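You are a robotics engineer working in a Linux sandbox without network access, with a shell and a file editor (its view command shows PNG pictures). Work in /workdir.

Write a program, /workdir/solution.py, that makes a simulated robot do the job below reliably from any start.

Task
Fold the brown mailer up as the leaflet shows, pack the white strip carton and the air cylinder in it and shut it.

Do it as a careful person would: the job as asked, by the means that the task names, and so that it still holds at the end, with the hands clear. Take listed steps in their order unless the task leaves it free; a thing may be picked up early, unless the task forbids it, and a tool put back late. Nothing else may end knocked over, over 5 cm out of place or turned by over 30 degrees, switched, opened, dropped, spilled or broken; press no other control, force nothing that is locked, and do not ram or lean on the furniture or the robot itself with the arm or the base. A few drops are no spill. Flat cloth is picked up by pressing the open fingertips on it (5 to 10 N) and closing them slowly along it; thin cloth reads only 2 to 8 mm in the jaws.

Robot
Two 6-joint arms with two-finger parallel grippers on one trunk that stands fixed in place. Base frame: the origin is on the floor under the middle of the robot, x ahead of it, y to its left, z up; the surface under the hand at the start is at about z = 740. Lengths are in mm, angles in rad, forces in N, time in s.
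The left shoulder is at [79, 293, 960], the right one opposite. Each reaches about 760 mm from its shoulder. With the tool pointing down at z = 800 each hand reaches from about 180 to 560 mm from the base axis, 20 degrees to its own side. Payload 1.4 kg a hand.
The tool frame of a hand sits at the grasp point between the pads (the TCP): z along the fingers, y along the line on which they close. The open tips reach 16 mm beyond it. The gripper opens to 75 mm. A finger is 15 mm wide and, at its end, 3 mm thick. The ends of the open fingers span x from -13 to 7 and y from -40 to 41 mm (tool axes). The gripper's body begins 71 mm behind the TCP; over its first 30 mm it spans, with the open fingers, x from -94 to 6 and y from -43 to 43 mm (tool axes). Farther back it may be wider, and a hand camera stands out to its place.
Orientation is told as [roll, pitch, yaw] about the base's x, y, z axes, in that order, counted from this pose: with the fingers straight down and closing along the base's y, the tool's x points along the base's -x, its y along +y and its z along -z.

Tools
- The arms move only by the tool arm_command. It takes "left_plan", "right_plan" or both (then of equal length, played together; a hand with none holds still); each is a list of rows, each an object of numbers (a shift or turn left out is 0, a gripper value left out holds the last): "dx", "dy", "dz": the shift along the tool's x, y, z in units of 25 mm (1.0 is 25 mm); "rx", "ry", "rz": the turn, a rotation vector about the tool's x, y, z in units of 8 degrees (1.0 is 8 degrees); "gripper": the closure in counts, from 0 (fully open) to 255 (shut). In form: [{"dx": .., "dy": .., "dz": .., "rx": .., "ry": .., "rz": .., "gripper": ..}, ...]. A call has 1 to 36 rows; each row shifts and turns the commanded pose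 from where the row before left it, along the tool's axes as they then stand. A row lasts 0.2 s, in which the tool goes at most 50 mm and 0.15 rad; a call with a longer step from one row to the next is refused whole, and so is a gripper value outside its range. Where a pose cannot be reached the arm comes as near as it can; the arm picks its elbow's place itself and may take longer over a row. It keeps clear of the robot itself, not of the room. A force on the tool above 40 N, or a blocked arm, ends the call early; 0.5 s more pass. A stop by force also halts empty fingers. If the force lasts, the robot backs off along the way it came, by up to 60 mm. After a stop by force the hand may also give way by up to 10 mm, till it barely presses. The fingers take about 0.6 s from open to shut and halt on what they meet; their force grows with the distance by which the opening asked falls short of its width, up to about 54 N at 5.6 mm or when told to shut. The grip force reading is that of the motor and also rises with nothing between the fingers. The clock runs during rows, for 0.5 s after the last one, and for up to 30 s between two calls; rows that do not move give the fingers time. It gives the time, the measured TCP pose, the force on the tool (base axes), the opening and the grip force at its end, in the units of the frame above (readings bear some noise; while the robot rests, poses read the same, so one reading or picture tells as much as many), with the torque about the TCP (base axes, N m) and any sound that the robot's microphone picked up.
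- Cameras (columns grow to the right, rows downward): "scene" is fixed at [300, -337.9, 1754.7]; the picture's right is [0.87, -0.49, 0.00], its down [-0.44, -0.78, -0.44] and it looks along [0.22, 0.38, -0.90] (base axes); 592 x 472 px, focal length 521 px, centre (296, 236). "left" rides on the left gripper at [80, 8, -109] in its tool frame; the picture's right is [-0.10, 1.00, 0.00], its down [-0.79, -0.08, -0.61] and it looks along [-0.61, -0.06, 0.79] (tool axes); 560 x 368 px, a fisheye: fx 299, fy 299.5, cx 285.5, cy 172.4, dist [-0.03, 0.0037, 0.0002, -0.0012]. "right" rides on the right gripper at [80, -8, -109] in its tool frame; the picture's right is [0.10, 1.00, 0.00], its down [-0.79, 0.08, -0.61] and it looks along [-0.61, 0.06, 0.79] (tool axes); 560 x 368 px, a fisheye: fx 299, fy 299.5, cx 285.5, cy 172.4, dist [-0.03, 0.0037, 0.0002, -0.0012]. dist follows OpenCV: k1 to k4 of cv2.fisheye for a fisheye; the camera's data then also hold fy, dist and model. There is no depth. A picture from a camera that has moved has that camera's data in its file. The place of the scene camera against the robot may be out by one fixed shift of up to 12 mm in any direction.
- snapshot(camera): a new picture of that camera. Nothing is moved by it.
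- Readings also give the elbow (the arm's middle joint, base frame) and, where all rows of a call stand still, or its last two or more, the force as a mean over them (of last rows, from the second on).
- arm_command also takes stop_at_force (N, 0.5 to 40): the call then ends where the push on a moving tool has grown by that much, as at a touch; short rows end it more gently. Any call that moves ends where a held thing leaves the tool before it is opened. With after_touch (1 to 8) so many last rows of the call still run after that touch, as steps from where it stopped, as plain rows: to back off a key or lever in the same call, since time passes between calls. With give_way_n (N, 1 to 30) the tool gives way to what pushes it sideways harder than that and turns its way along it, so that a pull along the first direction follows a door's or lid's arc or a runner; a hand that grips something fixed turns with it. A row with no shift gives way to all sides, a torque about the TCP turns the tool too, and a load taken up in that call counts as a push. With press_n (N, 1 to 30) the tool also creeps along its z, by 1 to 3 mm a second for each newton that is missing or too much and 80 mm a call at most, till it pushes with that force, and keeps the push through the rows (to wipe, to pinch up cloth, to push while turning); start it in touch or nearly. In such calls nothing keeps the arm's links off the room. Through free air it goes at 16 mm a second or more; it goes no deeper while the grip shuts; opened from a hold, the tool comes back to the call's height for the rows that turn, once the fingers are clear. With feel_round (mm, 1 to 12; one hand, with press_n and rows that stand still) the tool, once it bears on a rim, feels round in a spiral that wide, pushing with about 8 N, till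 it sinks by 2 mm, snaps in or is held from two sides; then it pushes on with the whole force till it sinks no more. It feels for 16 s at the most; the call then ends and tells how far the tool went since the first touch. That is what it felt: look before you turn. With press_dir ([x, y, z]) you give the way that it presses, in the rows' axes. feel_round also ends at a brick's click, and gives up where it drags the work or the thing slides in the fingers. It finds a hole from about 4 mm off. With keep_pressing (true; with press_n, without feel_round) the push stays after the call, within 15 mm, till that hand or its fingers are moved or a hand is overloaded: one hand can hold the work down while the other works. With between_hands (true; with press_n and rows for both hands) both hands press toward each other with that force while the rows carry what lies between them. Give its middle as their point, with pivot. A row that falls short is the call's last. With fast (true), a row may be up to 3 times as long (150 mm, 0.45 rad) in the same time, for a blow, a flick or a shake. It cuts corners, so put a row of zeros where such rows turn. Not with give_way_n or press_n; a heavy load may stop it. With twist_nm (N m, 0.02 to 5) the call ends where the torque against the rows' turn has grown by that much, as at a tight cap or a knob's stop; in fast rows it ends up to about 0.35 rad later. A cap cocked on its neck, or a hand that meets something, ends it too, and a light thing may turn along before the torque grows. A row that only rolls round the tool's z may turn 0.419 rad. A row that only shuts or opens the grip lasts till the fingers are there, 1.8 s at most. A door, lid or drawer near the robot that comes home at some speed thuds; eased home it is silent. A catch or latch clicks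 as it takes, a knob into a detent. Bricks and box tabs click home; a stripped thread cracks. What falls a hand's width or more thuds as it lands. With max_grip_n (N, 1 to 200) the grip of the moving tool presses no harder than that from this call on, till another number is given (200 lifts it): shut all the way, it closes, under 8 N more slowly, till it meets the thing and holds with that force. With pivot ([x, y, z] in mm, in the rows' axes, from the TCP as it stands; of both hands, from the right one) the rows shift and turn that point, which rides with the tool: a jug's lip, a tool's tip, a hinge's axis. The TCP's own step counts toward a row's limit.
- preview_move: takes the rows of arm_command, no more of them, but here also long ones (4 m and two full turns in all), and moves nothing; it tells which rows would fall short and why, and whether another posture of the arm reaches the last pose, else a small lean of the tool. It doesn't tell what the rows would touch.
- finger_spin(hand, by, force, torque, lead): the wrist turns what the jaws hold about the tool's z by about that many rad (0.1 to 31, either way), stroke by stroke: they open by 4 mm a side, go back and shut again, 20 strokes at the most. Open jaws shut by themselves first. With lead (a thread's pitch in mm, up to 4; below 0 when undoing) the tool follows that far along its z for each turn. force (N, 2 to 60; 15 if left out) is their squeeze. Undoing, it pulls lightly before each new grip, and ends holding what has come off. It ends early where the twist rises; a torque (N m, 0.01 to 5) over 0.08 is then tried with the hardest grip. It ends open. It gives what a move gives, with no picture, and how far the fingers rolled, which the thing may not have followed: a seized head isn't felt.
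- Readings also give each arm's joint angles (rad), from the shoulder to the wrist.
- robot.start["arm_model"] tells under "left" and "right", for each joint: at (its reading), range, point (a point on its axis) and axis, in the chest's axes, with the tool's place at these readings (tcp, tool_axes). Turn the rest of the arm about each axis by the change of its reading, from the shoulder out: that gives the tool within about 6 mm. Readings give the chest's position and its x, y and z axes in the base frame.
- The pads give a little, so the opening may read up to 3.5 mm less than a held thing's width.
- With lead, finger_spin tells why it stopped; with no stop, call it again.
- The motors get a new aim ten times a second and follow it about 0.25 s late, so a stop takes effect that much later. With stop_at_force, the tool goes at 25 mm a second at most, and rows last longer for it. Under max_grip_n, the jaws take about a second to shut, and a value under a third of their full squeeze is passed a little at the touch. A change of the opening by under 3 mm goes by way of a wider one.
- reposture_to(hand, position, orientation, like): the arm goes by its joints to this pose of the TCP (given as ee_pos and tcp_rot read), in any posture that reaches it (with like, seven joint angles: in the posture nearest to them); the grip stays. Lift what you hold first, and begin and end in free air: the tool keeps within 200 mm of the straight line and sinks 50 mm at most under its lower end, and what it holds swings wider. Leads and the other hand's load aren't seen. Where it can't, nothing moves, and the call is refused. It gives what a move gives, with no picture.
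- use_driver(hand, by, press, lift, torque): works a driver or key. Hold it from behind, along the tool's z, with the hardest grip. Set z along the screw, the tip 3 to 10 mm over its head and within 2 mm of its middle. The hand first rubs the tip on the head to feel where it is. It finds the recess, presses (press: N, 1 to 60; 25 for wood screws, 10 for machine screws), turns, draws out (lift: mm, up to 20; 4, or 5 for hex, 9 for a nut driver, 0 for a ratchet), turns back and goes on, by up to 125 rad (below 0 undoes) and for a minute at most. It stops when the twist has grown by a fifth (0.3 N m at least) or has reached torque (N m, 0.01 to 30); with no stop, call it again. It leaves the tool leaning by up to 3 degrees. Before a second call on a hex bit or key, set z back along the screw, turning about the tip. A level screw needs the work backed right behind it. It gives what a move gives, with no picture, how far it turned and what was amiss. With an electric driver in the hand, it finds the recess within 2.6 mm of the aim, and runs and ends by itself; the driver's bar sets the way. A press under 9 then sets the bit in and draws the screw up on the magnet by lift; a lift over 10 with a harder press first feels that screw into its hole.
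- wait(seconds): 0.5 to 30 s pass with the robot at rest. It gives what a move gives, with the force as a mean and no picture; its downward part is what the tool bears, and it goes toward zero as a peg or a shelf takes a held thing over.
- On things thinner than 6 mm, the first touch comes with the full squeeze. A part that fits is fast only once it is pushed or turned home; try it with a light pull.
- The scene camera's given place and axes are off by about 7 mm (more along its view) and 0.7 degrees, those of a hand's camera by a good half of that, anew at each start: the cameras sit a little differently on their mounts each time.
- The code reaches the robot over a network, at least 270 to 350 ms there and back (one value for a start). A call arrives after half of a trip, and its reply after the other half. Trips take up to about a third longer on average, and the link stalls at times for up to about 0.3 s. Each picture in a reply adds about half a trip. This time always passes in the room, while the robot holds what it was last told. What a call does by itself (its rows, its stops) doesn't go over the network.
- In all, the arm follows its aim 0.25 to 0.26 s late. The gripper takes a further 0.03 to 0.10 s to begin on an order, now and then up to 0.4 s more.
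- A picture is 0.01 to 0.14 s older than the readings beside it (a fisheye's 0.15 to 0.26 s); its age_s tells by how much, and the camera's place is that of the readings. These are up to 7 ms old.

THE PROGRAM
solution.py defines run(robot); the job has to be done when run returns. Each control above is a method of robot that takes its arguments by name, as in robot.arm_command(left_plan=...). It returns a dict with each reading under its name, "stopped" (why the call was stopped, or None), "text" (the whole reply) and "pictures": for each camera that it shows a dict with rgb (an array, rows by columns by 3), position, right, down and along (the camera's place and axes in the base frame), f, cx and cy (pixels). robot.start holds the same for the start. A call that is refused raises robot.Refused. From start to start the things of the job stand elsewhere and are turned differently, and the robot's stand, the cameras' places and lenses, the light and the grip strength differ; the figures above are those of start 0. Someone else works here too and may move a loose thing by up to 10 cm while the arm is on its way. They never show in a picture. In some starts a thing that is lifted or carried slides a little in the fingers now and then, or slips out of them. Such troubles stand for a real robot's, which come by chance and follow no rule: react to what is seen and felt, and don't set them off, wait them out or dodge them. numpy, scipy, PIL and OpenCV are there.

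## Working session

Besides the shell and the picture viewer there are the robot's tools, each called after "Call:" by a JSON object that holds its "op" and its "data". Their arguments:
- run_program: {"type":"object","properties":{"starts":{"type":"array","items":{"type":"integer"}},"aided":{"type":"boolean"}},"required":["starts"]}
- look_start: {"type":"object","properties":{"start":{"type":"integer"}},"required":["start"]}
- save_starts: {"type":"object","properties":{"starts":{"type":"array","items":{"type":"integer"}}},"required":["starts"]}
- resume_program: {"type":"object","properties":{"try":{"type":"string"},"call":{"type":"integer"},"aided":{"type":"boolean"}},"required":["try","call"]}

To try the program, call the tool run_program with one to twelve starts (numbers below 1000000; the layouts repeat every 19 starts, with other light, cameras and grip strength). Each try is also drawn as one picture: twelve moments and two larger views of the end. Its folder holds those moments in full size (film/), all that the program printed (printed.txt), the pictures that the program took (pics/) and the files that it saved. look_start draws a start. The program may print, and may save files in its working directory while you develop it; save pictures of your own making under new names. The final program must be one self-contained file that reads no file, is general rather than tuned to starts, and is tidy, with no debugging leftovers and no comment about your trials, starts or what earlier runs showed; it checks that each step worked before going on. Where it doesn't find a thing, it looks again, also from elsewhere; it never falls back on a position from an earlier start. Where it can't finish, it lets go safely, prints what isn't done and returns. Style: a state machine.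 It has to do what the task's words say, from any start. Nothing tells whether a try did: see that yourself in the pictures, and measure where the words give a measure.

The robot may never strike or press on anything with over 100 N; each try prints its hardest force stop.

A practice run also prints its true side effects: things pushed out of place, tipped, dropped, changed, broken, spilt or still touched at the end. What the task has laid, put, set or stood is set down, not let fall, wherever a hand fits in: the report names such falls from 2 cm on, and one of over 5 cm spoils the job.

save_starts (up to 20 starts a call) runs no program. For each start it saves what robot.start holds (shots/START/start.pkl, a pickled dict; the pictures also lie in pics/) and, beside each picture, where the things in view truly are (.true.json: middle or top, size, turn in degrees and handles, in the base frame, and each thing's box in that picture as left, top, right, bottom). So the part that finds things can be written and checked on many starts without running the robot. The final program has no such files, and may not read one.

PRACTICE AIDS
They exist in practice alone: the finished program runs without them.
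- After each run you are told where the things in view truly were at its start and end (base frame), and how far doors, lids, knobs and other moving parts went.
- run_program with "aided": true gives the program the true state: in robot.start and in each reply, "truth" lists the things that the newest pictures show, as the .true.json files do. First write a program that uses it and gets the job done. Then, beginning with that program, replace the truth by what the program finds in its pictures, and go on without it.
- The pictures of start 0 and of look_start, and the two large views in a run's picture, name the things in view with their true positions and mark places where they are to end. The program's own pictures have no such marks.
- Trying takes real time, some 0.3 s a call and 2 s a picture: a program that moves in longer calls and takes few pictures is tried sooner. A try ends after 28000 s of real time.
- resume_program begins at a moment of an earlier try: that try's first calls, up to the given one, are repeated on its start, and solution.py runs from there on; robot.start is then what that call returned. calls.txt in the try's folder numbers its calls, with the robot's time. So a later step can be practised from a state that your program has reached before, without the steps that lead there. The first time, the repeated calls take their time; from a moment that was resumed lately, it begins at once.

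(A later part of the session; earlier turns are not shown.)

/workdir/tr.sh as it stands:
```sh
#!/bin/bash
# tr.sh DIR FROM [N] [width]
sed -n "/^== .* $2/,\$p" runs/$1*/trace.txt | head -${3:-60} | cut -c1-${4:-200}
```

Call:
{"op": "run_program", "data": {"starts": [12,0,4,15,14,7,2,9], "aided": true}}

```text
start 12: the program ran to its end; ended at 163 s after 56 calls; force stops 0; side effects: none; picture: runs/055_start12/film.png
truly, at the start (base frame, mm): brown mailer middle [295.0, -13.0, 741.0], turned -88.0 degrees; white strip carton middle [498.0, -335.0, 750.0], turned -36.0 degrees; brown mailer inside top [299.0, -12.0, 743.0], turned -88.0 degrees; air cylinder middle [407.0, 323.0, 749.0], turned 85.0 degrees; green plug gauge middle [432.0, -528.0, 782.0], turned -90.0 degrees; red plug gauge middle [432.0, -458.0, 782.0], turned -90.0 degrees; yellow oil bottle middle [462.0, -602.0, 790.0], turned -90.0 degrees; brown mailer left outer wall middle [290.0, 122.0, 741.0], turned to -0.0 degrees (shut 90.0, open 0.0); brown mailer left wall top middle [289.0, 157.0, 741.0], turned to 0.0 degrees (shut 90.0, open 0.0); brown mailer left back ear middle [380.0, 116.0, 741.0], turned to 0.0 degrees (shut 90.0, open 0.0); brown mailer left inner wall middle [288.0, 191.0, 741.0], turned to 0.0 degrees (shut 90.0, open 0.0); brown mailer left front ear middle [202.0, 111.0, 741.0], turned to -0.0 degrees (shut 90.0, open 0.0); brown mailer back wall middle [385.0, -10.0, 741.0], turned to -0.0 degrees (shut 90.0, open 0.0); brown mailer left lid wing middle [471.0, 108.0, 741.0], turned to 0.0 degrees (shut 90.0, open 0.0); brown mailer front wall middle [204.0, -15.0, 741.0], turned to 0.0 degrees (shut 90.0, open 0.0); brown mailer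 lid middle [474.0, -7.0, 741.0], turned to -0.0 degrees (shut 90.0, open 0.0)
truly, at the end (base frame, mm): brown mailer middle [295.0, -13.0, 741.0], turned -88.0 degrees; white strip carton middle [555.0, -306.0, 750.0], turned 24.0 degrees; brown mailer inside top [299.0, -12.0, 743.0], turned -88.0 degrees; air cylinder middle [402.0, 321.0, 749.0], turned 93.0 degrees; red plug gauge middle [432.0, -458.0, 782.0], turned -90.0 degrees; brown mailer right lid wing middle [478.0, -122.0, 741.0], turned to 0.0 degrees (shut 90.0, open 0.0); green plug gauge middle [432.0, -528.0, 782.0], turned -90.0 degrees; brown mailer right back ear middle [388.0, -136.0, 741.0], turned to 0.0 degrees (shut 90.0, open 0.0); brown mailer right inner wall middle [301.0, -217.0, 741.0], turned to 0.0 degrees (shut 90.0, open 0.0); brown mailer right wall top middle [300.0, -182.0, 741.0], turned to 0.0 degrees (shut 90.0, open 0.0); leaflet middle [245.0, 611.0, 873.0], turned 180.0 degrees; brown mailer right outer wall middle [299.0, -148.0, 741.0], turned to -0.0 degrees (shut 90.0, open 0.0); brown mailer tuck flap middle [559.0, -4.0, 741.0], turned to -0.0 degrees (shut 90.0, open 0.0); brown mailer lid middle [474.0, -7.0, 741.0], turned to -0.0 degrees (shut 90.0, open 0.0); leaflet middle [730.0, 0.0, 873.0], turned -89.0 degrees; brown mailer back wall middle [385.0, -10.0, 741.0], turned to -0.0 degrees (shut 90.0, open 0.0)
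truly, parts that move: brown mailer left outer wall turns from 90 (shut) to 0 (open) degrees: -0 at the start, -0 to -0 on the way, -0 at the end; brown mailer left wall top turns from 90 (shut) to 0 (open) degrees: 0 at the start, 0 to 0 on the way, 0 at the end; brown mailer left back ear turns from 90 (shut) to 0 (open) degrees: 0 at the start, 0 to 0 on the way, 0 at the end; brown mailer left inner wall turns from 90 (shut) to 0 (open) degrees: 0 at the start, 0 to 0 on the way, 0 at the end; brown mailer left front ear turns from 90 (shut) to 0 (open) degrees: -0 at the start, -0 to -0 on the way, -0 at the end; brown mailer back wall turns from 90 (shut) to 0 (open) degrees: -0 at the start, -0 to -0 on the way, -0 at the end; brown mailer left lid wing turns from 90 (shut) to 0 (open) degrees: 0 at the start, 0 to 0 on the way, 0 at the end; brown mailer front wall turns from 90 (shut) to 0 (open) degrees: 0 at the start, 0 to 0 on the way, 0 at the end
ERROR Trouble("a pose is out of the right arm's reach") [('run', 1530), ('clear_table', 1014), ('transfer', 997), ('find', 916), ('stand_aside', 878), ('go', 351), ('rows', 338), ('missed', 347)]

start 0: the program ran to its end; ended at 316 s after 114 calls; force stops 2, the hardest at 40 N; side effects: none; picture: runs/055_start0/film.png
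truly, at the start (base frame, mm): brown mailer middle [430.0, 6.0, 741.0], turned -116.0 degrees; white strip carton middle [627.0, -292.0, 750.0], turned -51.0 degrees; brown mailer inside top [433.0, 5.0, 743.0], turned -116.0 degrees; air cylinder middle [553.0, 355.0, 749.0], turned -72.0 degrees; brown mailer left front ear middle [406.0, 159.0, 741.0], turned to -0.0 degrees (shut 90.0, open 0.0); brown mailer front wall middle [349.0, 47.0, 741.0], turned to 0.0 degrees (shut 90.0, open 0.0); brown mailer left outer wall middle [490.0, 127.0, 741.0], turned to -0.0 degrees (shut 90.0, open 0.0); brown mailer left wall top middle [505.0, 159.0, 741.0], turned to 0.0 degrees (shut 90.0, open 0.0); brown mailer left inner wall middle [521.0, 189.0, 741.0], turned to 0.0 degrees (shut 90.0, open 0.0); brown mailer left back ear middle [566.0, 80.0, 741.0], turned to 0.0 degrees (shut 90.0, open 0.0); green plug gauge middle [532.0, -478.0, 782.0], turned -90.0 degrees; red plug gauge middle [532.0, -408.0, 782.0], turned -90.0 degrees; brown mailer right front ear middle [294.0, -67.0, 741.0], turned to -0.0 degrees (shut 90.0, open 0.0); brown mailer back wall middle [511.0, -34.0, 741.0], turned to -0.0 degrees (shut 90.0, open 0.0); yellow oil bottle middle [562.0, -552.0, 790.0], turned -90.0 degrees; brown mailer right outer wall middle [370.0, -114.0, 741.0], turned to -0.0 degrees (shut 90.0, open 0.0)
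truly, at the end (base frame, mm): brown mailer middle [338.0, 3.0, 741.0], turned -1.0 degrees; white strip carton middle [584.0, -319.0, 750.0], turned 0.0 degrees; brown mailer inside top [338.0, 7.0, 743.0], turned -1.0 degrees; air cylinder middle [553.0, 355.0, 749.0], turned -72.0 degrees; brown mailer front wall middle [337.0, -85.0, 753.0], turned to 22.0 degrees (shut 90.0, open 0.0); brown mailer right outer wall middle [473.0, 1.0, 742.0], turned to 0.6 degrees (shut 90.0, open 0.0); brown mailer back wall middle [339.0, 91.0, 754.0], turned to 22.8 degrees (shut 90.0, open 0.0); brown mailer right front ear middle [463.0, -85.0, 753.0], turned to 0.0 degrees (shut 90.0, open 0.0); brown mailer right wall top middle [508.0, 1.0, 742.0], turned to 0.1 degrees (shut 90.0, open 0.0); brown mailer right back ear middle [465.0, 88.0, 753.0], turned to 0.1 degrees (shut 90.0, open 0.0); brown mailer left front ear middle [211.0, -83.0, 753.0], turned to 0.0 degrees (shut 90.0, open 0.0); brown mailer right inner wall middle [542.0, 1.0, 743.0], turned to -0.0 degrees (shut 90.0, open 0.0); brown mailer lid middle [340.0, 170.0, 794.0], turned to 6.0 degrees (shut 90.0, open 0.0); brown mailer left outer wall middle [203.0, 4.0, 741.0], turned to -0.7 degrees (shut 90.0, open 0.0); brown mailer right lid wing middle [455.0, 170.0, 794.0], turned to 0.1 degrees (shut 90.0, open 0.0); brown mailer left back ear middle [213.0, 91.0, 753.0], turned to 0.1 degrees (shut 90.0, open 0.0)
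truly, parts that move: brown mailer left front ear turns from 90 (shut) to 0 (open) degrees: -0 at the start, -0 to -0 on the way, 0 at the end; brown mailer front wall turns from 90 (shut) to 0 (open) degrees: 0 at the start, 0 to 31.4 on the way, 22 at the end; brown mailer left outer wall turns from 90 (shut) to 0 (open) degrees: -0 at the start, -0.7 to -0 on the way, -0.7 at the end; brown mailer left wall top turns from 90 (shut) to 0 (open) degrees: 0 at the start, 0 to 0.3 on the way, 0.2 at the end; brown mailer left inner wall turns from 90 (shut) to 0 (open) degrees: 0 at the start, 0 to 0 on the way, -0 at the end; brown mailer left back ear turns from 90 (shut) to 0 (open) degrees: 0 at the start, 0 to 0.1 on the way, 0.1 at the end; brown mailer right front ear turns from 90 (shut) to 0 (open) degrees: -0 at the start, -0 to -0 on the way, 0 at the end; brown mailer back wall turns from 90 (shut) to 0 (open) degrees: -0 at the start, -0 to 67 on the way, 22.8 at the end
ERROR Trouble('a move was cut short (stopped in row 6 (right hand): the force on the tool passed its limit at 40 N (the readings are from after the stop); the commanded pose is now the measured one)') [('run', 1530), ('front_wall', 1171), ('move', 849), ('go', 356), ('recover', 387)]

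start 4: the program ran to its end; ended at 182 s after 64 calls; force stops 0; side effects: none; picture: runs/055_start4/film.png
truly, at the start (base frame, mm): brown mailer middle [255.0, -80.0, 742.0], turned -103.0 degrees; white strip carton middle [517.0, -266.0, 752.0], turned -74.0 degrees; brown mailer inside top [259.0, -81.0, 743.0], turned -103.0 degrees; air cylinder middle [358.0, 289.0, 749.0], turned -55.0 degrees; green plug gauge middle [382.0, -528.0, 782.0], turned -90.0 degrees; brown mailer left outer wall middle [287.0, 52.0, 742.0], turned to -0.0 degrees (shut 90.0, open 0.0); brown mailer left wall top middle [295.0, 86.0, 742.0], turned to -0.0 degrees (shut 90.0, open 0.0); yellow oil bottle middle [412.0, -602.0, 790.0], turned -90.0 degrees; red plug gauge middle [382.0, -458.0, 782.0], turned -90.0 degrees; brown mailer left front ear middle [198.0, 64.0, 742.0], turned to -0.0 degrees (shut 90.0, open 0.0); brown mailer left inner wall middle [303.0, 119.0, 742.0], turned to -0.0 degrees (shut 90.0, open 0.0); brown mailer left back ear middle [371.0, 22.0, 742.0], turned to 0.0 degrees (shut 90.0, open 0.0); brown mailer front wall middle [167.0, -59.0, 742.0], turned to -0.0 degrees (shut 90.0, open 0.0); brown mailer back wall middle [343.0, -101.0, 742.0], turned to -0.0 degrees (shut 90.0, open 0.0); brown mailer left lid wing middle [457.0, -9.0, 741.0], turned to 0.0 degrees (shut 90.0, open 0.0); brown mailer lid middle [430.0, -121.0, 741.0], turned to -0.0 degrees (shut 90.0, open 0.0)
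truly, at the end (base frame, mm): brown mailer middle [255.0, -80.0, 742.0], turned -103.0 degrees; white strip carton middle [552.0, -306.0, 750.0], turned 26.0 degrees; brown mailer inside top [259.0, -81.0, 743.0], turned -103.0 degrees; air cylinder middle [318.0, 242.0, 749.0], turned -50.0 degrees; brown mailer right lid wing middle [404.0, -234.0, 742.0], turned to 0.0 degrees (shut 90.0, open 0.0); brown mailer tuck flap middle [513.0, -141.0, 742.0], turned to -0.0 degrees (shut 90.0, open 0.0); red plug gauge middle [382.0, -458.0, 782.0], turned -90.0 degrees; brown mailer lid middle [430.0, -121.0, 742.0], turned to 0.0 degrees (shut 90.0, open 0.0); brown mailer right back ear middle [313.0, -223.0, 742.0], turned to 0.0 degrees (shut 90.0, open 0.0); green plug gauge middle [382.0, -528.0, 782.0], turned -90.0 degrees; brown mailer back wall middle [343.0, -101.0, 742.0], turned to 0.0 degrees (shut 90.0, open 0.0); leaflet middle [195.0, 611.0, 873.0], turned 180.0 degrees; brown mailer left lid wing middle [457.0, -9.0, 742.0], turned to -0.0 degrees (shut 90.0, open 0.0); yellow oil bottle middle [412.0, -602.0, 790.0], turned -90.0 degrees; leaflet middle [679.0, 12.0, 873.0], turned -89.0 degrees; brown mailer right wall top middle [216.0, -245.0, 742.0], turned to 0.0 degrees (shut 90.0, open 0.0)
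truly, parts that move: brown mailer left outer wall turns from 90 (shut) to 0 (open) degrees: -0 at the start, -0 to -0 on the way, -0 at the end; brown mailer left wall top turns from 90 (shut) to 0 (open) degrees: -0 at the start, -0 to -0 on the way, -0 at the end; brown mailer left front ear turns from 90 (shut) to 0 (open) degrees: -0 at the start, -0 to -0 on the way, -0 at the end; brown mailer left inner wall turns from 90 (shut) to 0 (open) degrees: -0 at the start, -0 to -0 on the way, -0 at the end; brown mailer left back ear turns from 90 (shut) to 0 (open) degrees: 0 at the start, 0 to 0 on the way, -0 at the end; brown mailer front wall turns from 90 (shut) to 0 (open) degrees: -0 at the start, -0 to -0 on the way, -0 at the end; brown mailer back wall turns from 90 (shut) to 0 (open) degrees: -0 at the start, -0 to -0 on the way, 0 at the end; brown mailer left lid wing turns from 90 (shut) to 0 (open) degrees: 0 at the start, 0 to 0 on the way, -0 at the end
ERROR Trouble("a pose is out of the right arm's reach") [('run', 1530), ('clear_table', 1014), ('transfer', 997), ('find', 916), ('stand_aside', 878), ('go', 351), ('rows', 338), ('missed', 347)]

start 15: the program ran to its end; ended at 557 s after 206 calls; force stops 0; side effects: spares box left side is still touched; spares box left inner is still touched; picture: runs/055_start15/film.png
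truly, at the start (base frame, mm): brown mailer middle [398.0, 80.0, 741.0], turned -59.0 degrees; white strip carton middle [493.0, -311.0, 750.0], turned 63.0 degrees; brown mailer inside top [401.0, 82.0, 743.0], turned -59.0 degrees; air cylinder middle [455.0, 320.0, 749.0], turned 66.0 degrees; leaflet middle [295.0, 611.0, 873.0], turned 180.0 degrees; red plug gauge middle [482.0, -458.0, 782.0], turned -90.0 degrees; green plug gauge middle [482.0, -528.0, 782.0], turned -90.0 degrees; brown mailer left inner wall middle [292.0, 254.0, 741.0], turned to 0.0 degrees (shut 90.0, open 0.0); yellow oil bottle middle [512.0, -602.0, 790.0], turned -90.0 degrees; brown mailer left wall top middle [310.0, 225.0, 741.0], turned to 0.0 degrees (shut 90.0, open 0.0); brown mailer left back ear middle [409.0, 234.0, 741.0], turned to 0.0 degrees (shut 90.0, open 0.0); brown mailer left outer wall middle [328.0, 195.0, 741.0], turned to -0.0 degrees (shut 90.0, open 0.0); brown mailer left lid wing middle [492.0, 272.0, 741.0], turned to 0.0 degrees (shut 90.0, open 0.0); brown mailer left front ear middle [256.0, 142.0, 741.0], turned to -0.0 degrees (shut 90.0, open 0.0)
truly, at the end (base frame, mm): brown mailer middle [373.0, -3.0, 741.0], turned -90.0 degrees; white strip carton middle [549.0, -315.0, 750.0], turned 24.0 degrees; brown mailer inside top [377.0, -3.0, 743.0], turned -90.0 degrees; air cylinder middle [548.0, 368.0, 749.0], turned -1.0 degrees; brown mailer left inner wall middle [374.0, 90.0, 806.0], turned to 107.1 degrees (shut 90.0, open 0.0); brown mailer left wall top middle [374.0, 121.0, 805.0], turned to 4.9 degrees (shut 90.0, open 0.0); brown mailer left front ear middle [336.0, 98.0, 776.0], turned to 89.3 degrees (shut 90.0, open 0.0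); brown mailer left outer wall middle [374.0, 110.0, 772.0], turned to 72.4 degrees (shut 90.0, open 0.0); brown mailer front wall middle [309.0, -2.0, 772.0], turned to 79.8 degrees (shut 90.0, open 0.0); brown mailer left back ear middle [412.0, 98.0, 776.0], turned to 87.4 degrees (shut 90.0, open 0.0); brown mailer back wall middle [438.0, -3.0, 773.0], turned to 80.6 degrees (shut 90.0, open 0.0); brown mailer left lid wing middle [446.0, 112.0, 862.0], turned to 1.1 degrees (shut 90.0, open 0.0); brown mailer right front ear middle [334.0, -104.0, 776.0], turned to 85.4 degrees (shut 90.0, open 0.0); brown mailer right back ear middle [411.0, -107.0, 775.0], turned to 80.4 degrees (shut 90.0, open 0.0); brown mailer lid middle [445.0, -3.0, 861.0], turned to 6.7 degrees (shut 90.0, open 0.0); brown mailer right outer wall middle [372.0, -138.0, 742.0], turned to 0.1 degrees (shut 90.0, open 0.0)
truly, parts that move: brown mailer left inner wall turns from 90 (shut) to 0 (open) degrees: 0 at the start, -0.1 to 108.9 on the way, 107.1 at the end; brown mailer left wall top turns from 90 (shut) to 0 (open) degrees: 0 at the start, -0.1 to 14.6 on the way, 4.9 at the end; brown mailer left back ear turns from 90 (shut) to 0 (open) degrees: 0 at the start, -8.3 to 147.6 on the way, 87.4 at the end; brown mailer left outer wall turns from 90 (shut) to 0 (open) degrees: -0 at the start, -0 to 75 on the way, 72.4 at the end; brown mailer left lid wing turns from 90 (shut) to 0 (open) degrees: 0 at the start, -0.1 to 1.6 on the way, 1.1 at the end; brown mailer left front ear turns from 90 (shut) to 0 (open) degrees: -0 at the start, -0.7 to 147.3 on the way, 89.3 at the end; brown mailer back wall turns from 90 (shut) to 0 (open) degrees: -0 at the start, -0 to 138.9 on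 the way, 80.6 at the end; brown mailer lid turns from 90 (shut) to 0 (open) degrees: -0 at the start, -0 to 23.8 on the way, 6.7 at the end
ERROR Trouble('a move was cut short (stopped in row 5 (right hand): the arm was blocked (hand on something outside); the commanded pose is now the measured one)') [('run', 1530), ('roll_side', 1547), ('firmly', 855), ('move', 849), ('go', 356), ('recover', 389), ('go', 356), ('recover', 387)]

start 14: the program ran to its end; ended at 296 s after 109 calls; force stops 1, the hardest at 40 N; side effects: spares box front is still touched; spares box flap is still touched; picture: runs/055_start14/film.png
truly, at the start (base frame, mm): brown mailer middle [404.0, 7.0, 741.0], turned -117.0 degrees; white strip carton middle [688.0, -392.0, 750.0], turned 51.0 degrees; brown mailer inside top [408.0, 6.0, 743.0], turned -117.0 degrees; air cylinder middle [419.0, 340.0, 749.0], turned -118.0 degrees; brown mailer left front ear middle [383.0, 160.0, 741.0], turned to -0.0 degrees (shut 90.0, open 0.0); brown mailer left outer wall middle [466.0, 127.0, 741.0], turned to -0.0 degrees (shut 90.0, open 0.0); brown mailer left wall top middle [482.0, 158.0, 741.0], turned to 0.0 degrees (shut 90.0, open 0.0); brown mailer front wall middle [324.0, 49.0, 741.0], turned to 0.0 degrees (shut 90.0, open 0.0); brown mailer left inner wall middle [498.0, 189.0, 741.0], turned to 0.0 degrees (shut 90.0, open 0.0); brown mailer left back ear middle [541.0, 79.0, 741.0], turned to 0.0 degrees (shut 90.0, open 0.0); brown mailer back wall middle [485.0, -34.0, 741.0], turned to -0.0 degrees (shut 90.0, open 0.0); brown mailer right front ear middle [267.0, -64.0, 741.0], turned to -0.0 degrees (shut 90.0, open 0.0); red plug gauge middle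 [532.0, -508.0, 782.0], turned -90.0 degrees; brown mailer right outer wall middle [342.0, -113.0, 741.0], turned to -0.0 degrees (shut 90.0, open 0.0); brown mailer left lid wing middle [617.0, 27.0, 741.0], turned to 0.0 degrees (shut 90.0, open 0.0); green plug gauge middle [532.0, -578.0, 782.0], turned -90.0 degrees
truly, at the end (base frame, mm): brown mailer middle [345.0, -28.0, 759.0], turned -3.0 degrees; white strip carton middle [688.0, -392.0, 750.0], turned 51.0 degrees; brown mailer inside top [345.0, -24.0, 759.0], turned -3.0 degrees; air cylinder middle [526.0, 337.0, 749.0], turned 155.0 degrees; brown mailer lid middle [353.0, 148.0, 747.0], turned to 1.9 degrees (shut 90.0, open 0.0); brown mailer front wall middle [341.0, -109.0, 796.0], turned to 22.9 degrees (shut 90.0, open 0.0); brown mailer tuck flap middle [357.0, 233.0, 754.0], turned to 4.5 degrees (shut 90.0, open 0.0); brown mailer back wall middle [349.0, 60.0, 742.0], turned to 18.5 degrees (shut 90.0, open 0.0); brown mailer right lid wing middle [468.0, 144.0, 747.0], turned to 0.1 degrees (shut 90.0, open 0.0); brown mailer left lid wing middle [238.0, 154.0, 747.0], turned to 0.1 degrees (shut 90.0, open 0.0); brown mailer left front ear middle [215.0, -102.0, 795.0], turned to 0.1 degrees (shut 90.0, open 0.0); brown mailer left outer wall middle [210.0, -22.0, 758.0], turned to -1.0 degrees (shut 90.0, open 0.0); brown mailer right front ear middle [467.0, -114.0, 795.0], turned to 0.1 degrees (shut 90.0, open 0.0); brown mailer right back ear middle [475.0, 52.0, 743.0], turned to 0.2 degrees (shut 90.0, open 0.0); brown mailer right outer wall middle [480.0, -35.0, 759.0], turned to 0.9 degrees (shut 90.0, open 0.0); brown mailer left back ear middle [223.0, 64.0, 742.0], turned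 to 0.0 degrees (shut 90.0, open 0.0)
truly, parts that move: brown mailer left front ear turns from 90 (shut) to 0 (open) degrees: -0 at the start, -0 to 0.1 on the way, 0.1 at the end; brown mailer left outer wall turns from 90 (shut) to 0 (open) degrees: -0 at the start, -1.2 to -0 on the way, -1 at the end; brown mailer left wall top turns from 90 (shut) to 0 (open) degrees: 0 at the start, 0 to 0.3 on the way, 0.3 at the end; brown mailer front wall turns from 90 (shut) to 0 (open) degrees: 0 at the start, 0 to 31.8 on the way, 22.9 at the end; brown mailer left inner wall turns from 90 (shut) to 0 (open) degrees: 0 at the start, 0 to 0 on the way, -0 at the end; brown mailer left back ear turns from 90 (shut) to 0 (open) degrees: 0 at the start, 0 to 0.1 on the way, 0 at the end; brown mailer back wall turns from 90 (shut) to 0 (open) degrees: -0 at the start, -0.1 to 71.3 on the way, 18.5 at the end; brown mailer right front ear turns from 90 (shut) to 0 (open) degrees: -0 at the start, -0 to 0.1 on the way, 0.1 at the end
ERROR Trouble('a move was cut short (stopped in row 7 (left hand): the force on the tool passed its limit at 40 N (the readings are from after the stop); the commanded pose is now the measured one)') [('run', 1530), ('back_wall', 1149), ('move', 849), ('go', 356), ('recover', 387)]

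start 7: the program ran to its end; ended at 656 s after 237 calls; force stops 0; side effects: spares box is still touched; spares box left inner is still touched; picture: runs/055_start7/film.png
truly, at the start (base frame, mm): brown mailer middle [337.0, 41.0, 741.0], turned -116.0 degrees; white strip carton middle [551.0, -316.0, 750.0], turned -77.0 degrees; brown mailer inside top [341.0, 40.0, 743.0], turned -116.0 degrees; air cylinder middle [547.0, 252.0, 749.0], turned 75.0 degrees; leaflet middle [245.0, 561.0, 873.0], turned 180.0 degrees; red plug gauge middle [432.0, -508.0, 782.0], turned -90.0 degrees; green plug gauge middle [432.0, -578.0, 782.0], turned -90.0 degrees; yellow oil bottle middle [462.0, -652.0, 790.0], turned -90.0 degrees; brown mailer left inner wall middle [426.0, 225.0, 741.0], turned to 0.0 degrees (shut 90.0, open 0.0); brown mailer left front ear middle [312.0, 194.0, 741.0], turned to -0.0 degrees (shut 90.0, open 0.0); brown mailer left wall top middle [411.0, 195.0, 741.0], turned to 0.0 degrees (shut 90.0, open 0.0); tabbed strip middle [462.0, 841.0, 770.0], turned -90.0 degrees; tabbed strip middle [495.0, 841.0, 770.0], turned -90.0 degrees; brown mailer left outer wall middle [396.0, 163.0, 741.0], turned to -0.0 degrees (shut 90.0, open 0.0); tabbed strip middle [528.0, 841.0, 770.0], turned -90.0 degrees; brown mailer right inner wall middle [249.0, -143.0, 741.0], turned to 0.0 degrees (shut 90.0, open 0.0)
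truly, at the end (base frame, mm): brown mailer middle [384.0, -37.0, 741.0], turned -89.0 degrees; white strip carton middle [542.0, -321.0, 750.0], turned 25.0 degrees; brown mailer inside top [388.0, -37.0, 743.0], turned -89.0 degrees; air cylinder middle [552.0, 331.0, 749.0], turned 156.0 degrees; brown mailer front wall middle [318.0, -38.0, 772.0], turned to 77.4 degrees (shut 90.0, open 0.0); brown mailer left wall top middle [381.0, 129.0, 766.0], turned to 4.0 degrees (shut 90.0, open 0.0); brown mailer left front ear middle [343.0, 63.0, 777.0], turned to 88.0 degrees (shut 90.0, open 0.0); brown mailer left inner wall middle [382.0, 120.0, 796.0], turned to 86.8 degrees (shut 90.0, open 0.0); brown mailer left outer wall middle [382.0, 96.0, 753.0], turned to 20.9 degrees (shut 90.0, open 0.0); brown mailer left back ear middle [422.0, 66.0, 776.0], turned to 84.0 degrees (shut 90.0, open 0.0); brown mailer back wall middle [449.0, -36.0, 773.0], turned to 78.5 degrees (shut 90.0, open 0.0); brown mailer right front ear middle [346.0, -139.0, 777.0], turned to 87.1 degrees (shut 90.0, open 0.0); brown mailer lid middle [460.0, -36.0, 861.0], turned to 6.9 degrees (shut 90.0, open 0.0); brown mailer right back ear middle [425.0, -141.0, 776.0], turned to 79.8 degrees (shut 90.0, open 0.0); brown mailer left lid wing middle [458.0, 80.0, 861.0], turned to 0.3 degrees (shut 90.0, open 0.0); brown mailer right outer wall middle [386.0, -172.0, 742.0], turned to 0.1 degrees (shut 90.0, open 0.0)
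truly, parts that move: brown mailer left inner wall turns from 90 (shut) to 0 (open) degrees: 0 at the start, 0 to 106.6 on the way, 86.8 at the end; brown mailer left front ear turns from 90 (shut) to 0 (open) degrees: -0 at the start, -0 to 148.9 on the way, 88 at the end; brown mailer left wall top turns from 90 (shut) to 0 (open) degrees: 0 at the start, 0 to 14.2 on the way, 4 at the end; brown mailer left outer wall turns from 90 (shut) to 0 (open) degrees: -0 at the start, -0 to 81.2 on the way, 20.9 at the end; brown mailer right inner wall turns from 90 (shut) to 0 (open) degrees: 0 at the start, 0 to 0 on the way, -0 at the end; brown mailer right lid wing turns from 90 (shut) to 0 (open) degrees: 0 at the start, 0 to 0.2 on the way, 0.1 at the end; brown mailer left back ear turns from 90 (shut) to 0 (open) degrees: 0 at the start, -6.8 to 141.9 on the way, 84 at the end; brown mailer left lid wing turns from 90 (shut) to 0 (open) degrees: 0 at the start, 0 to 0.3 on the way, 0.3 at the end
ERROR Trouble("a pose is out of the left arm's reach (row 1 (row 1: the arm would meet the robot's body; short by 30.0 mm and 0.105 rad))") [('run', 1530), ('roll_side', 1555), ('move', 849), ('go', 361), ('fell_short', 374)]

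start 2: the program ran to its end; ended at 415 s after 151 calls; force stops 1, the hardest at 40 N; side effects: spares box front is still touched; spares box back is still touched; picture: runs/055_start2/film.png
truly, at the start (base frame, mm): brown mailer middle [296.0, -91.0, 741.0], turned -73.0 degrees; white strip carton middle [532.0, -256.0, 750.0], turned -169.0 degrees; brown mailer inside top [300.0, -90.0, 743.0], turned -73.0 degrees; air cylinder middle [354.0, 269.0, 749.0], turned 126.0 degrees; green plug gauge middle [432.0, -578.0, 782.0], turned -90.0 degrees; red plug gauge middle [432.0, -508.0, 782.0], turned -90.0 degrees; brown mailer left wall top middle [245.0, 71.0, 741.0], turned to 0.0 degrees (shut 90.0, open 0.0); brown mailer left outer wall middle [255.0, 38.0, 741.0], turned to -0.0 degrees (shut 90.0, open 0.0); brown mailer left inner wall middle [234.0, 104.0, 741.0], turned to 0.0 degrees (shut 90.0, open 0.0); brown mailer left back ear middle [343.0, 56.0, 741.0], turned to 0.0 degrees (shut 90.0, open 0.0); yellow oil bottle middle [462.0, -652.0, 790.0], turned -90.0 degrees; brown mailer left front ear middle [173.0, 3.0, 741.0], turned to -0.0 degrees (shut 90.0, open 0.0); brown mailer left lid wing middle [433.0, 73.0, 741.0], turned to 0.0 degrees (shut 90.0, open 0.0); brown mailer back wall middle [382.0, -64.0, 741.0], turned to -0.0 degrees (shut 90.0, open 0.0); brown mailer front wall middle [210.0, -118.0, 741.0], turned to 0.0 degrees (shut 90.0, open 0.0); brown mailer lid middle [467.0, -37.0, 741.0], turned to -0.0 degrees (shut 90.0, open 0.0)
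truly, at the end (base frame, mm): brown mailer middle [357.0, -18.0, 741.0], turned -20.0 degrees; white strip carton middle [545.0, -312.0, 750.0], turned -156.0 degrees; brown mailer inside top [358.0, -14.0, 743.0], turned -20.0 degrees; air cylinder middle [555.0, 325.0, 749.0], turned 155.0 degrees; brown mailer back wall middle [376.0, 35.0, 773.0], turned to 94.4 degrees (shut 90.0, open 0.0); brown mailer front wall middle [326.0, -100.0, 755.0], turned to 25.8 degrees (shut 90.0, open 0.0); brown mailer right front ear middle [445.0, -143.0, 755.0], turned to 0.0 degrees (shut 90.0, open 0.0); brown mailer lid middle [362.0, -4.0, 846.0], turned to 38.5 degrees (shut 90.0, open 0.0); brown mailer left back ear middle [258.0, 79.0, 772.0], turned to -1.0 degrees (shut 90.0, open 0.0); brown mailer left outer wall middle [230.0, 29.0, 742.0], turned to 0.1 degrees (shut 90.0, open 0.0); brown mailer right back ear middle [495.0, -9.0, 772.0], turned to -1.0 degrees (shut 90.0, open 0.0); brown mailer left lid wing middle [253.0, 34.0, 845.0], turned to 5.4 degrees (shut 90.0, open 0.0); brown mailer right outer wall middle [483.0, -65.0, 742.0], turned to 0.0 degrees (shut 90.0, open 0.0); brown mailer left front ear middle [208.0, -55.0, 755.0], turned to 0.1 degrees (shut 90.0, open 0.0); brown mailer right lid wing middle [470.0, -45.0, 847.0], turned to 0.1 degrees (shut 90.0, open 0.0); brown mailer left wall top middle [198.0, 41.0, 742.0], turned to -0.0 degrees (shut 90.0, open 0.0)
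truly, parts that move: brown mailer left wall top turns from 90 (shut) to 0 (open) degrees: 0 at the start, 0 to 0 on the way, -0 at the end; brown mailer left outer wall turns from 90 (shut) to 0 (open) degrees: -0 at the start, -0 to 0.3 on the way, 0.1 at the end; brown mailer left inner wall turns from 90 (shut) to 0 (open) degrees: 0 at the start, 0 to 0 on the way, 0 at the end; brown mailer left back ear turns from 90 (shut) to 0 (open) degrees: 0 at the start, -6.8 to 0.2 on the way, -1 at the end; brown mailer left front ear turns from 90 (shut) to 0 (open) degrees: -0 at the start, -0 to 0.1 on the way, 0.1 at the end; brown mailer left lid wing turns from 90 (shut) to 0 (open) degrees: 0 at the start, 0 to 5.5 on the way, 5.4 at the end; brown mailer back wall turns from 90 (shut) to 0 (open) degrees: -0 at the start, -0 to 138.1 on the way, 94.4 at the end; brown mailer front wall turns from 90 (shut) to 0 (open) degrees: 0 at the start, 0 to 63.8 on the way, 25.8 at the end
ERROR Trouble('a move was cut short (stopped in row 8 (right hand): the force on the tool passed its limit at 40 N (the readings are from after the stop); the commanded pose is now the measured one)') [('run', 1530), ('ears', 1268), ('front_ear', 1228), ('move', 849), ('go', 356), ('recover', 387)]

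start 9: the program ran to its end; ended at 237 s after 87 calls; force stops 1, the hardest at 40 N; side effects: spares box flap is still touched; picture: runs/055_start9/film.png
truly, at the start (base frame, mm): brown mailer middle [433.0, 15.0, 741.0], turned -61.0 degrees; white strip carton middle [575.0, -217.0, 752.0], turned 112.0 degrees; brown mailer inside top [436.0, 17.0, 743.0], turned -61.0 degrees; air cylinder middle [496.0, 403.0, 749.0], turned 145.0 degrees; leaflet middle [345.0, 661.0, 873.0], turned 180.0 degrees; red plug gauge middle [532.0, -408.0, 782.0], turned -90.0 degrees; green plug gauge middle [532.0, -478.0, 782.0], turned -90.0 degrees; yellow oil bottle middle [562.0, -552.0, 790.0], turned -90.0 degrees; brown mailer left inner wall middle [333.0, 193.0, 741.0], turned to 0.0 degrees (shut 90.0, open 0.0); brown mailer left wall top middle [350.0, 164.0, 741.0], turned to 0.0 degrees (shut 90.0, open 0.0); brown mailer right front ear middle [417.0, -138.0, 741.0], turned to -0.0 degrees (shut 90.0, open 0.0); brown mailer left outer wall middle [367.0, 133.0, 741.0], turned to -0.0 degrees (shut 90.0, open 0.0); brown mailer left back ear middle [449.0, 169.0, 741.0], turned to 0.0 degrees (shut 90.0, open 0.0); brown mailer right inner wall middle [533.0, -163.0, 741.0], turned to -0.0 degrees (shut 90.0, open 0.0)
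truly, at the end (base frame, mm): brown mailer middle [339.0, -54.0, 757.0], turned -1.0 degrees; white strip carton middle [582.0, -297.0, 750.0], turned -155.0 degrees; brown mailer inside top [339.0, -50.0, 757.0], turned -1.0 degrees; air cylinder middle [496.0, 403.0, 749.0], turned 145.0 degrees; brown mailer tuck flap middle [344.0, 199.0, 801.0], turned to -1.3 degrees (shut 90.0, open 0.0); brown mailer front wall middle [337.0, -141.0, 780.0], turned to 0.6 degrees (shut 90.0, open 0.0); brown mailer lid middle [342.0, 119.0, 774.0], turned to 7.1 degrees (shut 90.0, open 0.0); brown mailer left front ear middle [210.0, -137.0, 780.0], turned to 0.0 degrees (shut 90.0, open 0.0); brown mailer right front ear middle [463.0, -143.0, 781.0], turned to 0.0 degrees (shut 90.0, open 0.0); brown mailer left lid wing middle [227.0, 122.0, 773.0], turned to 0.1 degrees (shut 90.0, open 0.0); brown mailer right lid wing middle [458.0, 117.0, 774.0], turned to 0.2 degrees (shut 90.0, open 0.0); brown mailer left outer wall middle [204.0, -51.0, 756.0], turned to -0.8 degrees (shut 90.0, open 0.0); brown mailer right outer wall middle [474.0, -57.0, 757.0], turned to 0.0 degrees (shut 90.0, open 0.0); brown mailer left wall top middle [169.0, -51.0, 755.0], turned to -0.0 degrees (shut 90.0, open 0.0); brown mailer back wall middle [341.0, 34.0, 748.0], turned to 27.2 degrees (shut 90.0, open 0.0); brown mailer right wall top middle [508.0, -58.0, 757.0], turned to 0.0 degrees (shut 90.0, open 0.0)
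truly, parts that move: brown mailer left inner wall turns from 90 (shut) to 0 (open) degrees: 0 at the start, 0 to 0 on the way, 0 at the end; brown mailer left wall top turns from 90 (shut) to 0 (open) degrees: 0 at the start, 0 to 0 on the way, -0 at the end; brown mailer right front ear turns from 90 (shut) to 0 (open) degrees: -0 at the start, -0 to 0.1 on the way, 0 at the end; brown mailer left outer wall turns from 90 (shut) to 0 (open) degrees: -0 at the start, -0.8 to -0 on the way, -0.8 at the end; brown mailer left back ear turns from 90 (shut) to 0 (open) degrees: 0 at the start, 0 to 0.1 on the way, 0.1 at the end; brown mailer right inner wall turns from 90 (shut) to 0 (open) degrees: -0 at the start, -0 to -0 on the way, -0 at the end; brown mailer left lid wing turns from 90 (shut) to 0 (open) degrees: 0 at the start, 0 to 0.1 on the way, 0.1 at the end; brown mailer back wall turns from 90 (shut) to 0 (open) degrees: -0 at the start, -0 to 67.9 on the way, 27.2 at the end
ERROR Trouble('a move was cut short (stopped in row 4 (right hand): the force on the tool passed its limit at 40 N (the readings are from after the stop); the commanded pose is now the measured one)') [('run', 1530), ('crease_front', 1132), ('scoop', 1078), ('move', 849), ('go', 356), ('recover', 387)]
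```

```bash
cd /workdir; for s in 12 4; do echo ---- $s; ./tr.sh 055_start$s clear_table 40 170| cut -c1-170; done
```

```text
---- 12
== 35 clear_table t=76 22:11:53
36 find:3 #15 scene
   item carton 0.88 (499,-340,-36) err(1.4,1.5,0.8)
37 find:3 #16 scene
   item cylinder 0.91 (408,305,84) err(-13.1,0.7,-0.2)
park carton [ 555. -315.] 25.0
38 pick:9 r(140,-288,100)d(-3,2,-3)F(-2,-0,-1)w75
39 look_at:2 #17 right
   item carton 0.88 (496,-342,-36) err(-0.0,-1.5,0.8)
40 pick:18 r(191,-330,7)d(2,3,3)F(-0,0,1)w75
41 pick:19 r(191,-330,7)d(2,3,2)F(1,-0,2)w44
42 transfer:6 r(191,-330,42)d(-3,3,-8)F(-4,0,-1)w44
43 transfer:7 r(251,-305,42)d(-2,1,-2)F(-0,-0,-1)w44
44 transfer:8 r(251,-305,21)d(-1,1,-1)F(-4,1,0)w44
45 transfer:17 r(251,-305,7)d(-3,1,1)F(-1,0,2)w44
46 transfer:18 r(251,-305,7)d(-2,1,-3)F(-0,0,0)w75
47 transfer:19 r(251,-305,102)d(-2,1,-6)F(-1,-0,-2)w75
park cylinder [535. 340.] -25.0
48 pick:9 l(113,252,100)d(-4,3,-0)F(-2,-0,-0)w75
49 look_at:2 #18 left
   item cylinder 0.91 (407,307,-96) err(-11.4,1.7,-0.2)
50 pick:18 l(121,321,7)d(1,-1,-1)F(-3,1,1)w75
51 pick:19 l(121,321,7)d(0,-0,-2)F(-0,-1,1)w32
52 transfer:6 l(121,321,42)d(-3,-1,-4)F(-4,-0,-1)w32
53 transfer:7 l(250,350,42)d(-130,-30,-1)F(-1,1,0)w0 stopped: stopped in row 1 (left hand): the held thing left the tool; the commanded pose is now the measured one
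54 transfer:13 l(120,320,61)d(0,2,-3)F(0,-0,-2)w0
55 stand_asi:5 l(120,320,171)d(-1,1,-1)F(-0,1,-2)w0
56 stand_asi:6 l(17,427,305)d(0,1,-1)F(-1,-2,-2)w75
ERROR Trouble("a pose is out of the right arm's reach") [('run', 1530), ('clear_table', 1014), ('transfer', 997), ('find', 916), ('stand_aside', 878), ('go', 351), ('rows
---- 4
== 35 clear_table t=78 22:11:47
36 find:3 #15 scene
   item carton 0.87 (516,-275,-74) err(-0.6,1.3,0.7)
37 find:3 #16 scene
   item cylinder 0.90 (358,290,124) err(-11.8,-3.0,0.7)
park carton [ 555. -315.] 25.0
38 pick:9 r(265,-63,100)d(-0,-4,2)F(-1,-2,-2)w75
39 look_at:2 #17 right
   item carton 0.88 (519,-277,-74) err(2.4,4.0,0.7)
40 pick:18 r(302,-122,7)d(1,1,4)F(-1,-0,-0)w75
41 pick:19 r(302,-122,7)d(-1,0,1)F(-0,0,0)w45
42 transfer:6 r(302,-122,42)d(-4,-0,-8)F(-0,0,-4)w45
43 transfer:7 r(346,-150,42)d(-4,-0,-2)F(-4,-0,-1)w45
44 transfer:8 r(346,-150,21)d(-1,-1,1)F(-0,0,-0)w45
45 transfer:17 r(346,-150,7)d(-2,-1,-1)F(0,1,2)w45
46 transfer:18 r(346,-150,7)d(-1,0,-2)F(-0,-0,-1)w75
47 transfer:19 r(346,-150,102)d(-1,-0,-7)F(-3,-0,-2)w75
park cylinder [535. 340.] -25.0
48 pick:9 l(-44,433,100)d(2,-3,-0)F(-0,1,2)w75
49 look_at:2 #18 left
   item cylinder 0.88 (355,292,-55) err(-15.0,-4.6,0.7)
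50 pick:18 l(3,389,7)d(3,-2,0)F(-0,-0,1)w75
51 pick:19 l(3,389,7)d(2,-2,-1)F(-0,0,-1)w0
52 pick:22 l(3,389,7)d(2,-2,-1)F(-0,0,0)w75
53 pick:23 l(3,389,92)d(-1,-2,-4)F(0,-0,-2)w75
54 pick:9 l(-47,434,100)d(2,-1,-3)F(2,1,-0)w75
55 look_at:2 #19 left
   item cylinder 0.80 (312,244,-64) err(-15.3,-2.3,0.7)
56 pick:9 l(-70,384,100)d(3,1,-4)F(1,1,-0)w75
57 look_at:2 #20 left
   item cylinder 0.89 (311,242,-64) err(-13.5,-3.9,1.2)
58 pick:18 l(-27,330,7)d(3,-2,0)F(-0,-0,0)w75
59 pick:19 l(-27,330,7)d(2,-2,-1)F(-0,-0,0)w31
60 transfer:6 l(-27,330,42)d(0,-2,-2)F(0,-0,-1)w27
61 transfer:7 l(166,480,42)d(-191,-151,-0)F(1,-0,-1)w0 stopped: stopped in row 1 (left hand): the held thing left the tool; the commanded pose is now the measured one
62 transfer:13 l(-25,329,62)d(-4,-3,-4)F(1,0,-2)w0
63 stand_asi:5 l(-25,329,172)d(-4,-2,-3)F(-3,-1,-2)w0
64 stand_asi:6 l(-79,490,305)d(1,-4,-3)F(-2,-3,-4)w75
ERROR Trouble("a pose is out of the right arm's reach") [('run', 1530), ('clear_table', 1014), ('transfer', 997), ('find', 916), ('stand_aside', 878), ('go', 351), ('rows
```

```bash
cd /workdir; for s in 0 14 9 ; do echo ---- $s; ./tr.sh 055_start$s crease_back 42 175| grep -v snapshot | sed 's/the commanded pose.*//'; done
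```

```text
---- 0
== 73 crease_back t=212 22:14:53
74 crease_ba:2 l(300,-0,90)d(0,-1,2)F(0,-0,2)w0
75 pin_from_:2 r(-20,15,17)d(-1,-3,1)F(-2,0,1)w0
76 pin_from_:3 r(-20,15,3)d(-4,-1,-5)F(0,1,16)w0 M(336,-51,90.0)
77 take_edge:10 l(304,-0,14)d(-0,-3,3)F(1,-0,1)w0
78 take_edge:11 l(293,-0,0)d(-3,-3,2)F(7,-1,4)w0
79 take_edge:12 l(290,-0,32)d(3,-3,-2)F(3,3,2)w0 M(336,-52,89.8) B=4 flap=1 lid=4
80 take_edge:14 l(229,0,139)d(8,-1,-8)F(2,-2,-3)w0 M(336,-52,90.0) B=18 flap=5 lid=24
81 take_edge:15 l(309,-0,45)d(-0,1,1)F(-2,1,1)w0 B=1 flap=1 lid=6
82 scoop:3 l(303,-0,4)d(2,-1,1)F(0,-1,-0)w56
83 scoop:4 l(278,-0,4)d(2,0,-1)F(1,-1,-1)w56
84 pinch:2 l(267,-0,58)d(1,0,-1)F(-1,1,2)w56 B=3 lid=7
85 pinch:3 l(267,-0,58)d(1,-0,0)F(-0,-0,0)w2g54 B=7 lid=11
86 crease_ba:8 l(86,-0,216)d(10,2,-2)F(4,3,-4)w2g54 M(336,-50,90.0 t0 z1) B=67 F=0 lid=18
87 crease_ba:9 #22 scene
88 crease_ba:11 l(204,-0,162)d(2,1,-1)F(-0,-1,1)w2g54 M(336,-50,90.0) B=40 flap=-2 lid=11
== 88 crease_front t=249 22:15:45
89 crease_fr:4 r(-140,15,75)d(3,0,-2)F(1,0,0)w0 M(337,-52,89.9 t1 z1) B=39 flap=-1
90 crease_fr:6 l(266,-0,64)d(1,0,-1)F(-2,2,2)w2g54 M(333,-51,89.5 t15 z16) B=27 lid=7
91 crease_fr:7 #23 scene
92 scoop:3 r(-130,15,4)d(-2,-3,-0)F(-0,1,2)w55 M(334,-51,89.5 t15 z16)
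93 scoop:4 r(-105,15,4)d(-1,-0,-2)F(-1,-0,-1)w55
94 pinch:2 r(-87,15,73)d(0,2,-3)F(1,0,-2)w55 M(334,-51,89.5 t17 z18) B=28
95 pinch:3 r(-87,15,73)d(1,2,-3)F(1,-1,-0)w2g54 M(334,-48,89.4 t25 z27) B=35 F=1 lid=8
96 crease_fr:10 l(295,-0,96)d(0,-1,-1)F(1,-3,-2)w50 M(334,-48,89.2 t26 z26) B=27
97 crease_fr:13 r(-92,15,31)d(5,-1,6)F(-1,-3,0)w2g54 M(335,-48,89.5 t6 z7) F=31 lid=7
98 crease_fr:14 #24 scene
99 crease_fr:16 r(-130,15,75)d(0,-1,-1)F(-1,-1,-1)w30 M(335,-44,89.1 t22 z23) B=26 F=12
100 see:6 #25 scene M(335,-43,89.1 t24 z25)
   see 0.63 M(335,-52,88.8) err(-6.2,-2.2,0.7) sd(1.1,0.7,0.2) F=12~7/12 B=-2~3/26 lid=13~4/7 flap=39~2/-0
== 100 back_wall t=270 22:16:27
101 pin_from_:2 r(-20,15,17)d(-0,-2,2)F(-1,1,2)w0 M(336,-9,89.4 t26 z27)
102 pin_from_:3 r(-20,15,3)d(-5,0,-7)F(-0,-0,16)w0 M(336,-4,88.8 t20 z20)
103 back_wall:4 l(121,10,30)d(98,-16,-7)F(0,0,1)w0 M(340,-15,88.2 t22 z23) B=22 flap=1 F=22 lid=6 Ro=1 stopped: stopped in row 7 (right hand): the force on the tool passed its
104 back_wall:4 r(-20,15,3)d(-8,-2,-8)F(-6,1,21)w0 M(340,-14,88.7 t21 z22)
105 back_wall:4 l(121,10,30)d(-4,-1,10)F(1,-1,1)w0
106 back_wall:6 l(53,10,53)d(-18,1,20)F(-1,0,-2)w0
107 back_wall:8 l(21,10,37)d(-34,-4,5)F(2,3,1)w0
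108 back_wall:9 #26 scene
109 back_wall:10
110 back_wall:12 l(90,10,55)d(-3,0,6)F(-1,-1,-2)w0 M(340,-13,88.7 t21 z22) lid=6
111 see:6 #27 scene
---- 14
== 79 crease_back t=227 22:14:45
80 crease_ba:2 l(300,0,90)d(0,-1,2)F(0,-3,1)w0
81 pin_from_:2 r(-20,15,17)d(-1,-3,1)F(1,-1,-0)w0
82 pin_from_:3 r(-20,15,3)d(-4,2,-6)F(1,-1,16)w0 M(342,-60,89.7)
83 take_edge:10 l(304,0,14)d(2,-2,2)F(-0,-0,2)w0
84 take_edge:11 l(293,0,0)d(-3,0,1)F(6,-0,4)w0 M(342,-61,89.7)
85 take_edge:12 l(290,0,32)d(2,-2,-1)F(2,3,2)w0 M(342,-62,89.5) B=4 flap=1 lid=4
86 take_edge:14 l(229,0,139)d(6,-1,-7)F(3,-1,-2)w0 B=23 flap=5 lid=18
87 take_edge:15 l(309,0,45)d(-1,0,0)F(-1,1,1)w0 B=4 flap=1 lid=3
88 scoop:3 l(303,0,4)d(1,-1,-0)F(1,-1,1)w56
89 scoop:4 l(278,0,4)d(2,-1,-1)F(2,-2,-0)w56
90 pinch:2 l(267,0,58)d(-1,1,-1)F(-2,1,2)w56 M(341,-62,89.5) B=6 lid=4
91 pinch:3 l(267,0,58)d(-1,1,-1)F(-1,1,0)w2g56 B=10 lid=7
92 crease_ba:8 l(86,0,216)d(7,3,-2)F(3,4,-5)w2g56 M(342,-61,89.5 t0 z1) B=71 lid=13
93 crease_ba:9 #23 scene
94 crease_ba:11 l(204,0,162)d(0,1,-2)F(0,1,-0)w2g56 M(342,-61,89.5) B=43 flap=-0 lid=6
== 94 crease_front t=264 22:15:43
95 crease_fr:4 r(-140,15,75)d(2,2,-1)F(0,-2,-2)w0 M(342,-62,89.5 t0 z1)
96 crease_fr:6 l(266,0,64)d(-1,1,-2)F(1,-2,-1)w2g56 M(339,-61,88.9 t15 z15) B=29 flap=-0 lid=4
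97 crease_fr:7 #24 scene
98 scoop:3 r(-130,15,4)d(-2,-1,1)F(-1,-0,2)w56
99 scoop:4 r(-105,15,4)d(-1,-1,-1)F(-1,-1,-1)w56
100 pinch:2 r(-87,15,73)d(-0,2,-2)F(1,3,-0)w56 M(339,-60,88.9 t17 z18) B=31
101 pinch:3 r(-87,15,73)d(-0,1,-1)F(-0,-0,0)w2g56 M(339,-57,88.9 t26 z27) B=38 F=0 lid=5
102 crease_fr:10 l(295,0,96)d(-2,1,-2)F(-1,1,-0)w50 M(339,-58,89.1 t26 z27) B=29 lid=4
103 crease_fr:13 r(-92,15,31)d(4,1,5)F(-1,-2,1)w3g56 M(341,-57,88.6 t6 z7) B=28 F=32
104 crease_fr:14 #25 scene
105 crease_fr:16 r(-130,15,75)d(-1,-1,-0)F(0,0,-1)w30 M(340,-52,88.6 t25 z26) F=12
106 see:6 #26 scene M(340,-51,88.6 t28 z28)
   see 0.59 M(338,-55,89.6) err(-9.7,-1.5,1.2) sd(0.8,1.0,0.2) F=12~7/12 B=9~4/28 lid=-2~5/4
== 106 back_wall t=285 22:16:27
107 pin_from_:2 r(-20,15,17)d(-0,-3,2)F(-0,0,1)w0 M(341,-21,88.9 t26 z27)
108 pin_from_:3 r(-20,15,3)d(-5,2,-9)F(-1,-2,14)w0 M(340,-15,88.6 t19 z20)
109 back_wall:4 l(121,10,30)d(86,-26,-15)F(-1,-1,-0)w0 M(346,-31,87.5 t17 z18) B=19 flap=5 F=23 lid=2 Ro=1 stopped: stopped in row 7 (left hand): the force on the tool passed 
ERROR Trouble('a move was cut short (stopped in row 7 (left hand): the force on the tool passed its limit at 40 N (the readings are from after the stop); 
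---- 9
== 67 crease_back t=191 22:13:54
68 crease_ba:2 l(300,0,90)d(0,-0,2)F(-0,1,1)w0 M(341,-53,89.0 t0 z1)
69 pin_from_:2 r(-20,15,17)d(0,-3,1)F(-0,-2,-0)w0 M(341,-53,89.1 t0 z1)
70 pin_from_:3 r(-20,15,3)d(-3,-1,-4)F(-2,-0,17)w0 M(341,-53,89.1)
71 take_edge:10 l(304,0,14)d(-2,1,3)F(-1,-1,0)w0
72 take_edge:11 l(293,0,0)d(-3,-2,2)F(6,1,2)w0
73 take_edge:12 l(290,0,32)d(3,-3,-1)F(4,-3,-2)w0 M(341,-53,88.9) B=4 flap=1 lid=4
74 take_edge:14 l(229,0,139)d(8,-0,-7)F(4,-2,-2)w0 M(341,-53,89.1) B=17 flap=5 lid=25
75 take_edge:15 l(309,0,45)d(-1,-1,1)F(-1,1,1)w0 flap=1 lid=6
76 scoop:3 l(303,0,4)d(3,-1,2)F(1,-0,2)w56
77 scoop:4 l(278,0,4)d(2,0,-2)F(2,-1,1)w56
78 pinch:2 l(267,0,58)d(-0,0,-1)F(-3,3,2)w56 B=3 lid=8
79 pinch:3 l(267,0,58)d(0,-0,-1)F(-0,-0,0)w2g58 M(341,-53,88.9) B=6 lid=11
80 crease_ba:8 l(86,0,216)d(9,4,-2)F(6,8,-6)w2g58 M(341,-52,88.9 t0 z1) B=68 flap=-1 F=1 lid=18
81 crease_ba:9 #21 scene
82 crease_ba:11 l(204,0,162)d(2,1,-1)F(0,-1,1)w2g58 M(341,-52,88.7) B=41 flap=-2 lid=10
== 82 crease_front t=228 22:14:56
83 crease_fr:4 r(-140,15,75)d(1,3,-1)F(-3,-2,-3)w0 M(341,-54,88.8 t1 z2) B=39 flap=-1
84 crease_fr:6 l(266,0,64)d(-2,1,0)F(-3,2,1)w2g58 M(339,-54,88.6 t15 z16) B=27 lid=7
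85 crease_fr:7 #22 scene
86 scoop:3 r(-130,15,4)d(-3,-1,0)F(-1,-1,-1)w56
87 scoop:4 r(-105,15,4)d(-19,-2,-1)F(2,1,1)w56 stopped: stopped in row 4 (right hand): the force on the tool passed its limit at 40 N (the readings are from after the
ERROR Trouble('a move was cut short (stopped in row 4 (right hand): the force on the tool passed its limit at 40 N (the readings are from after the stop); 
```

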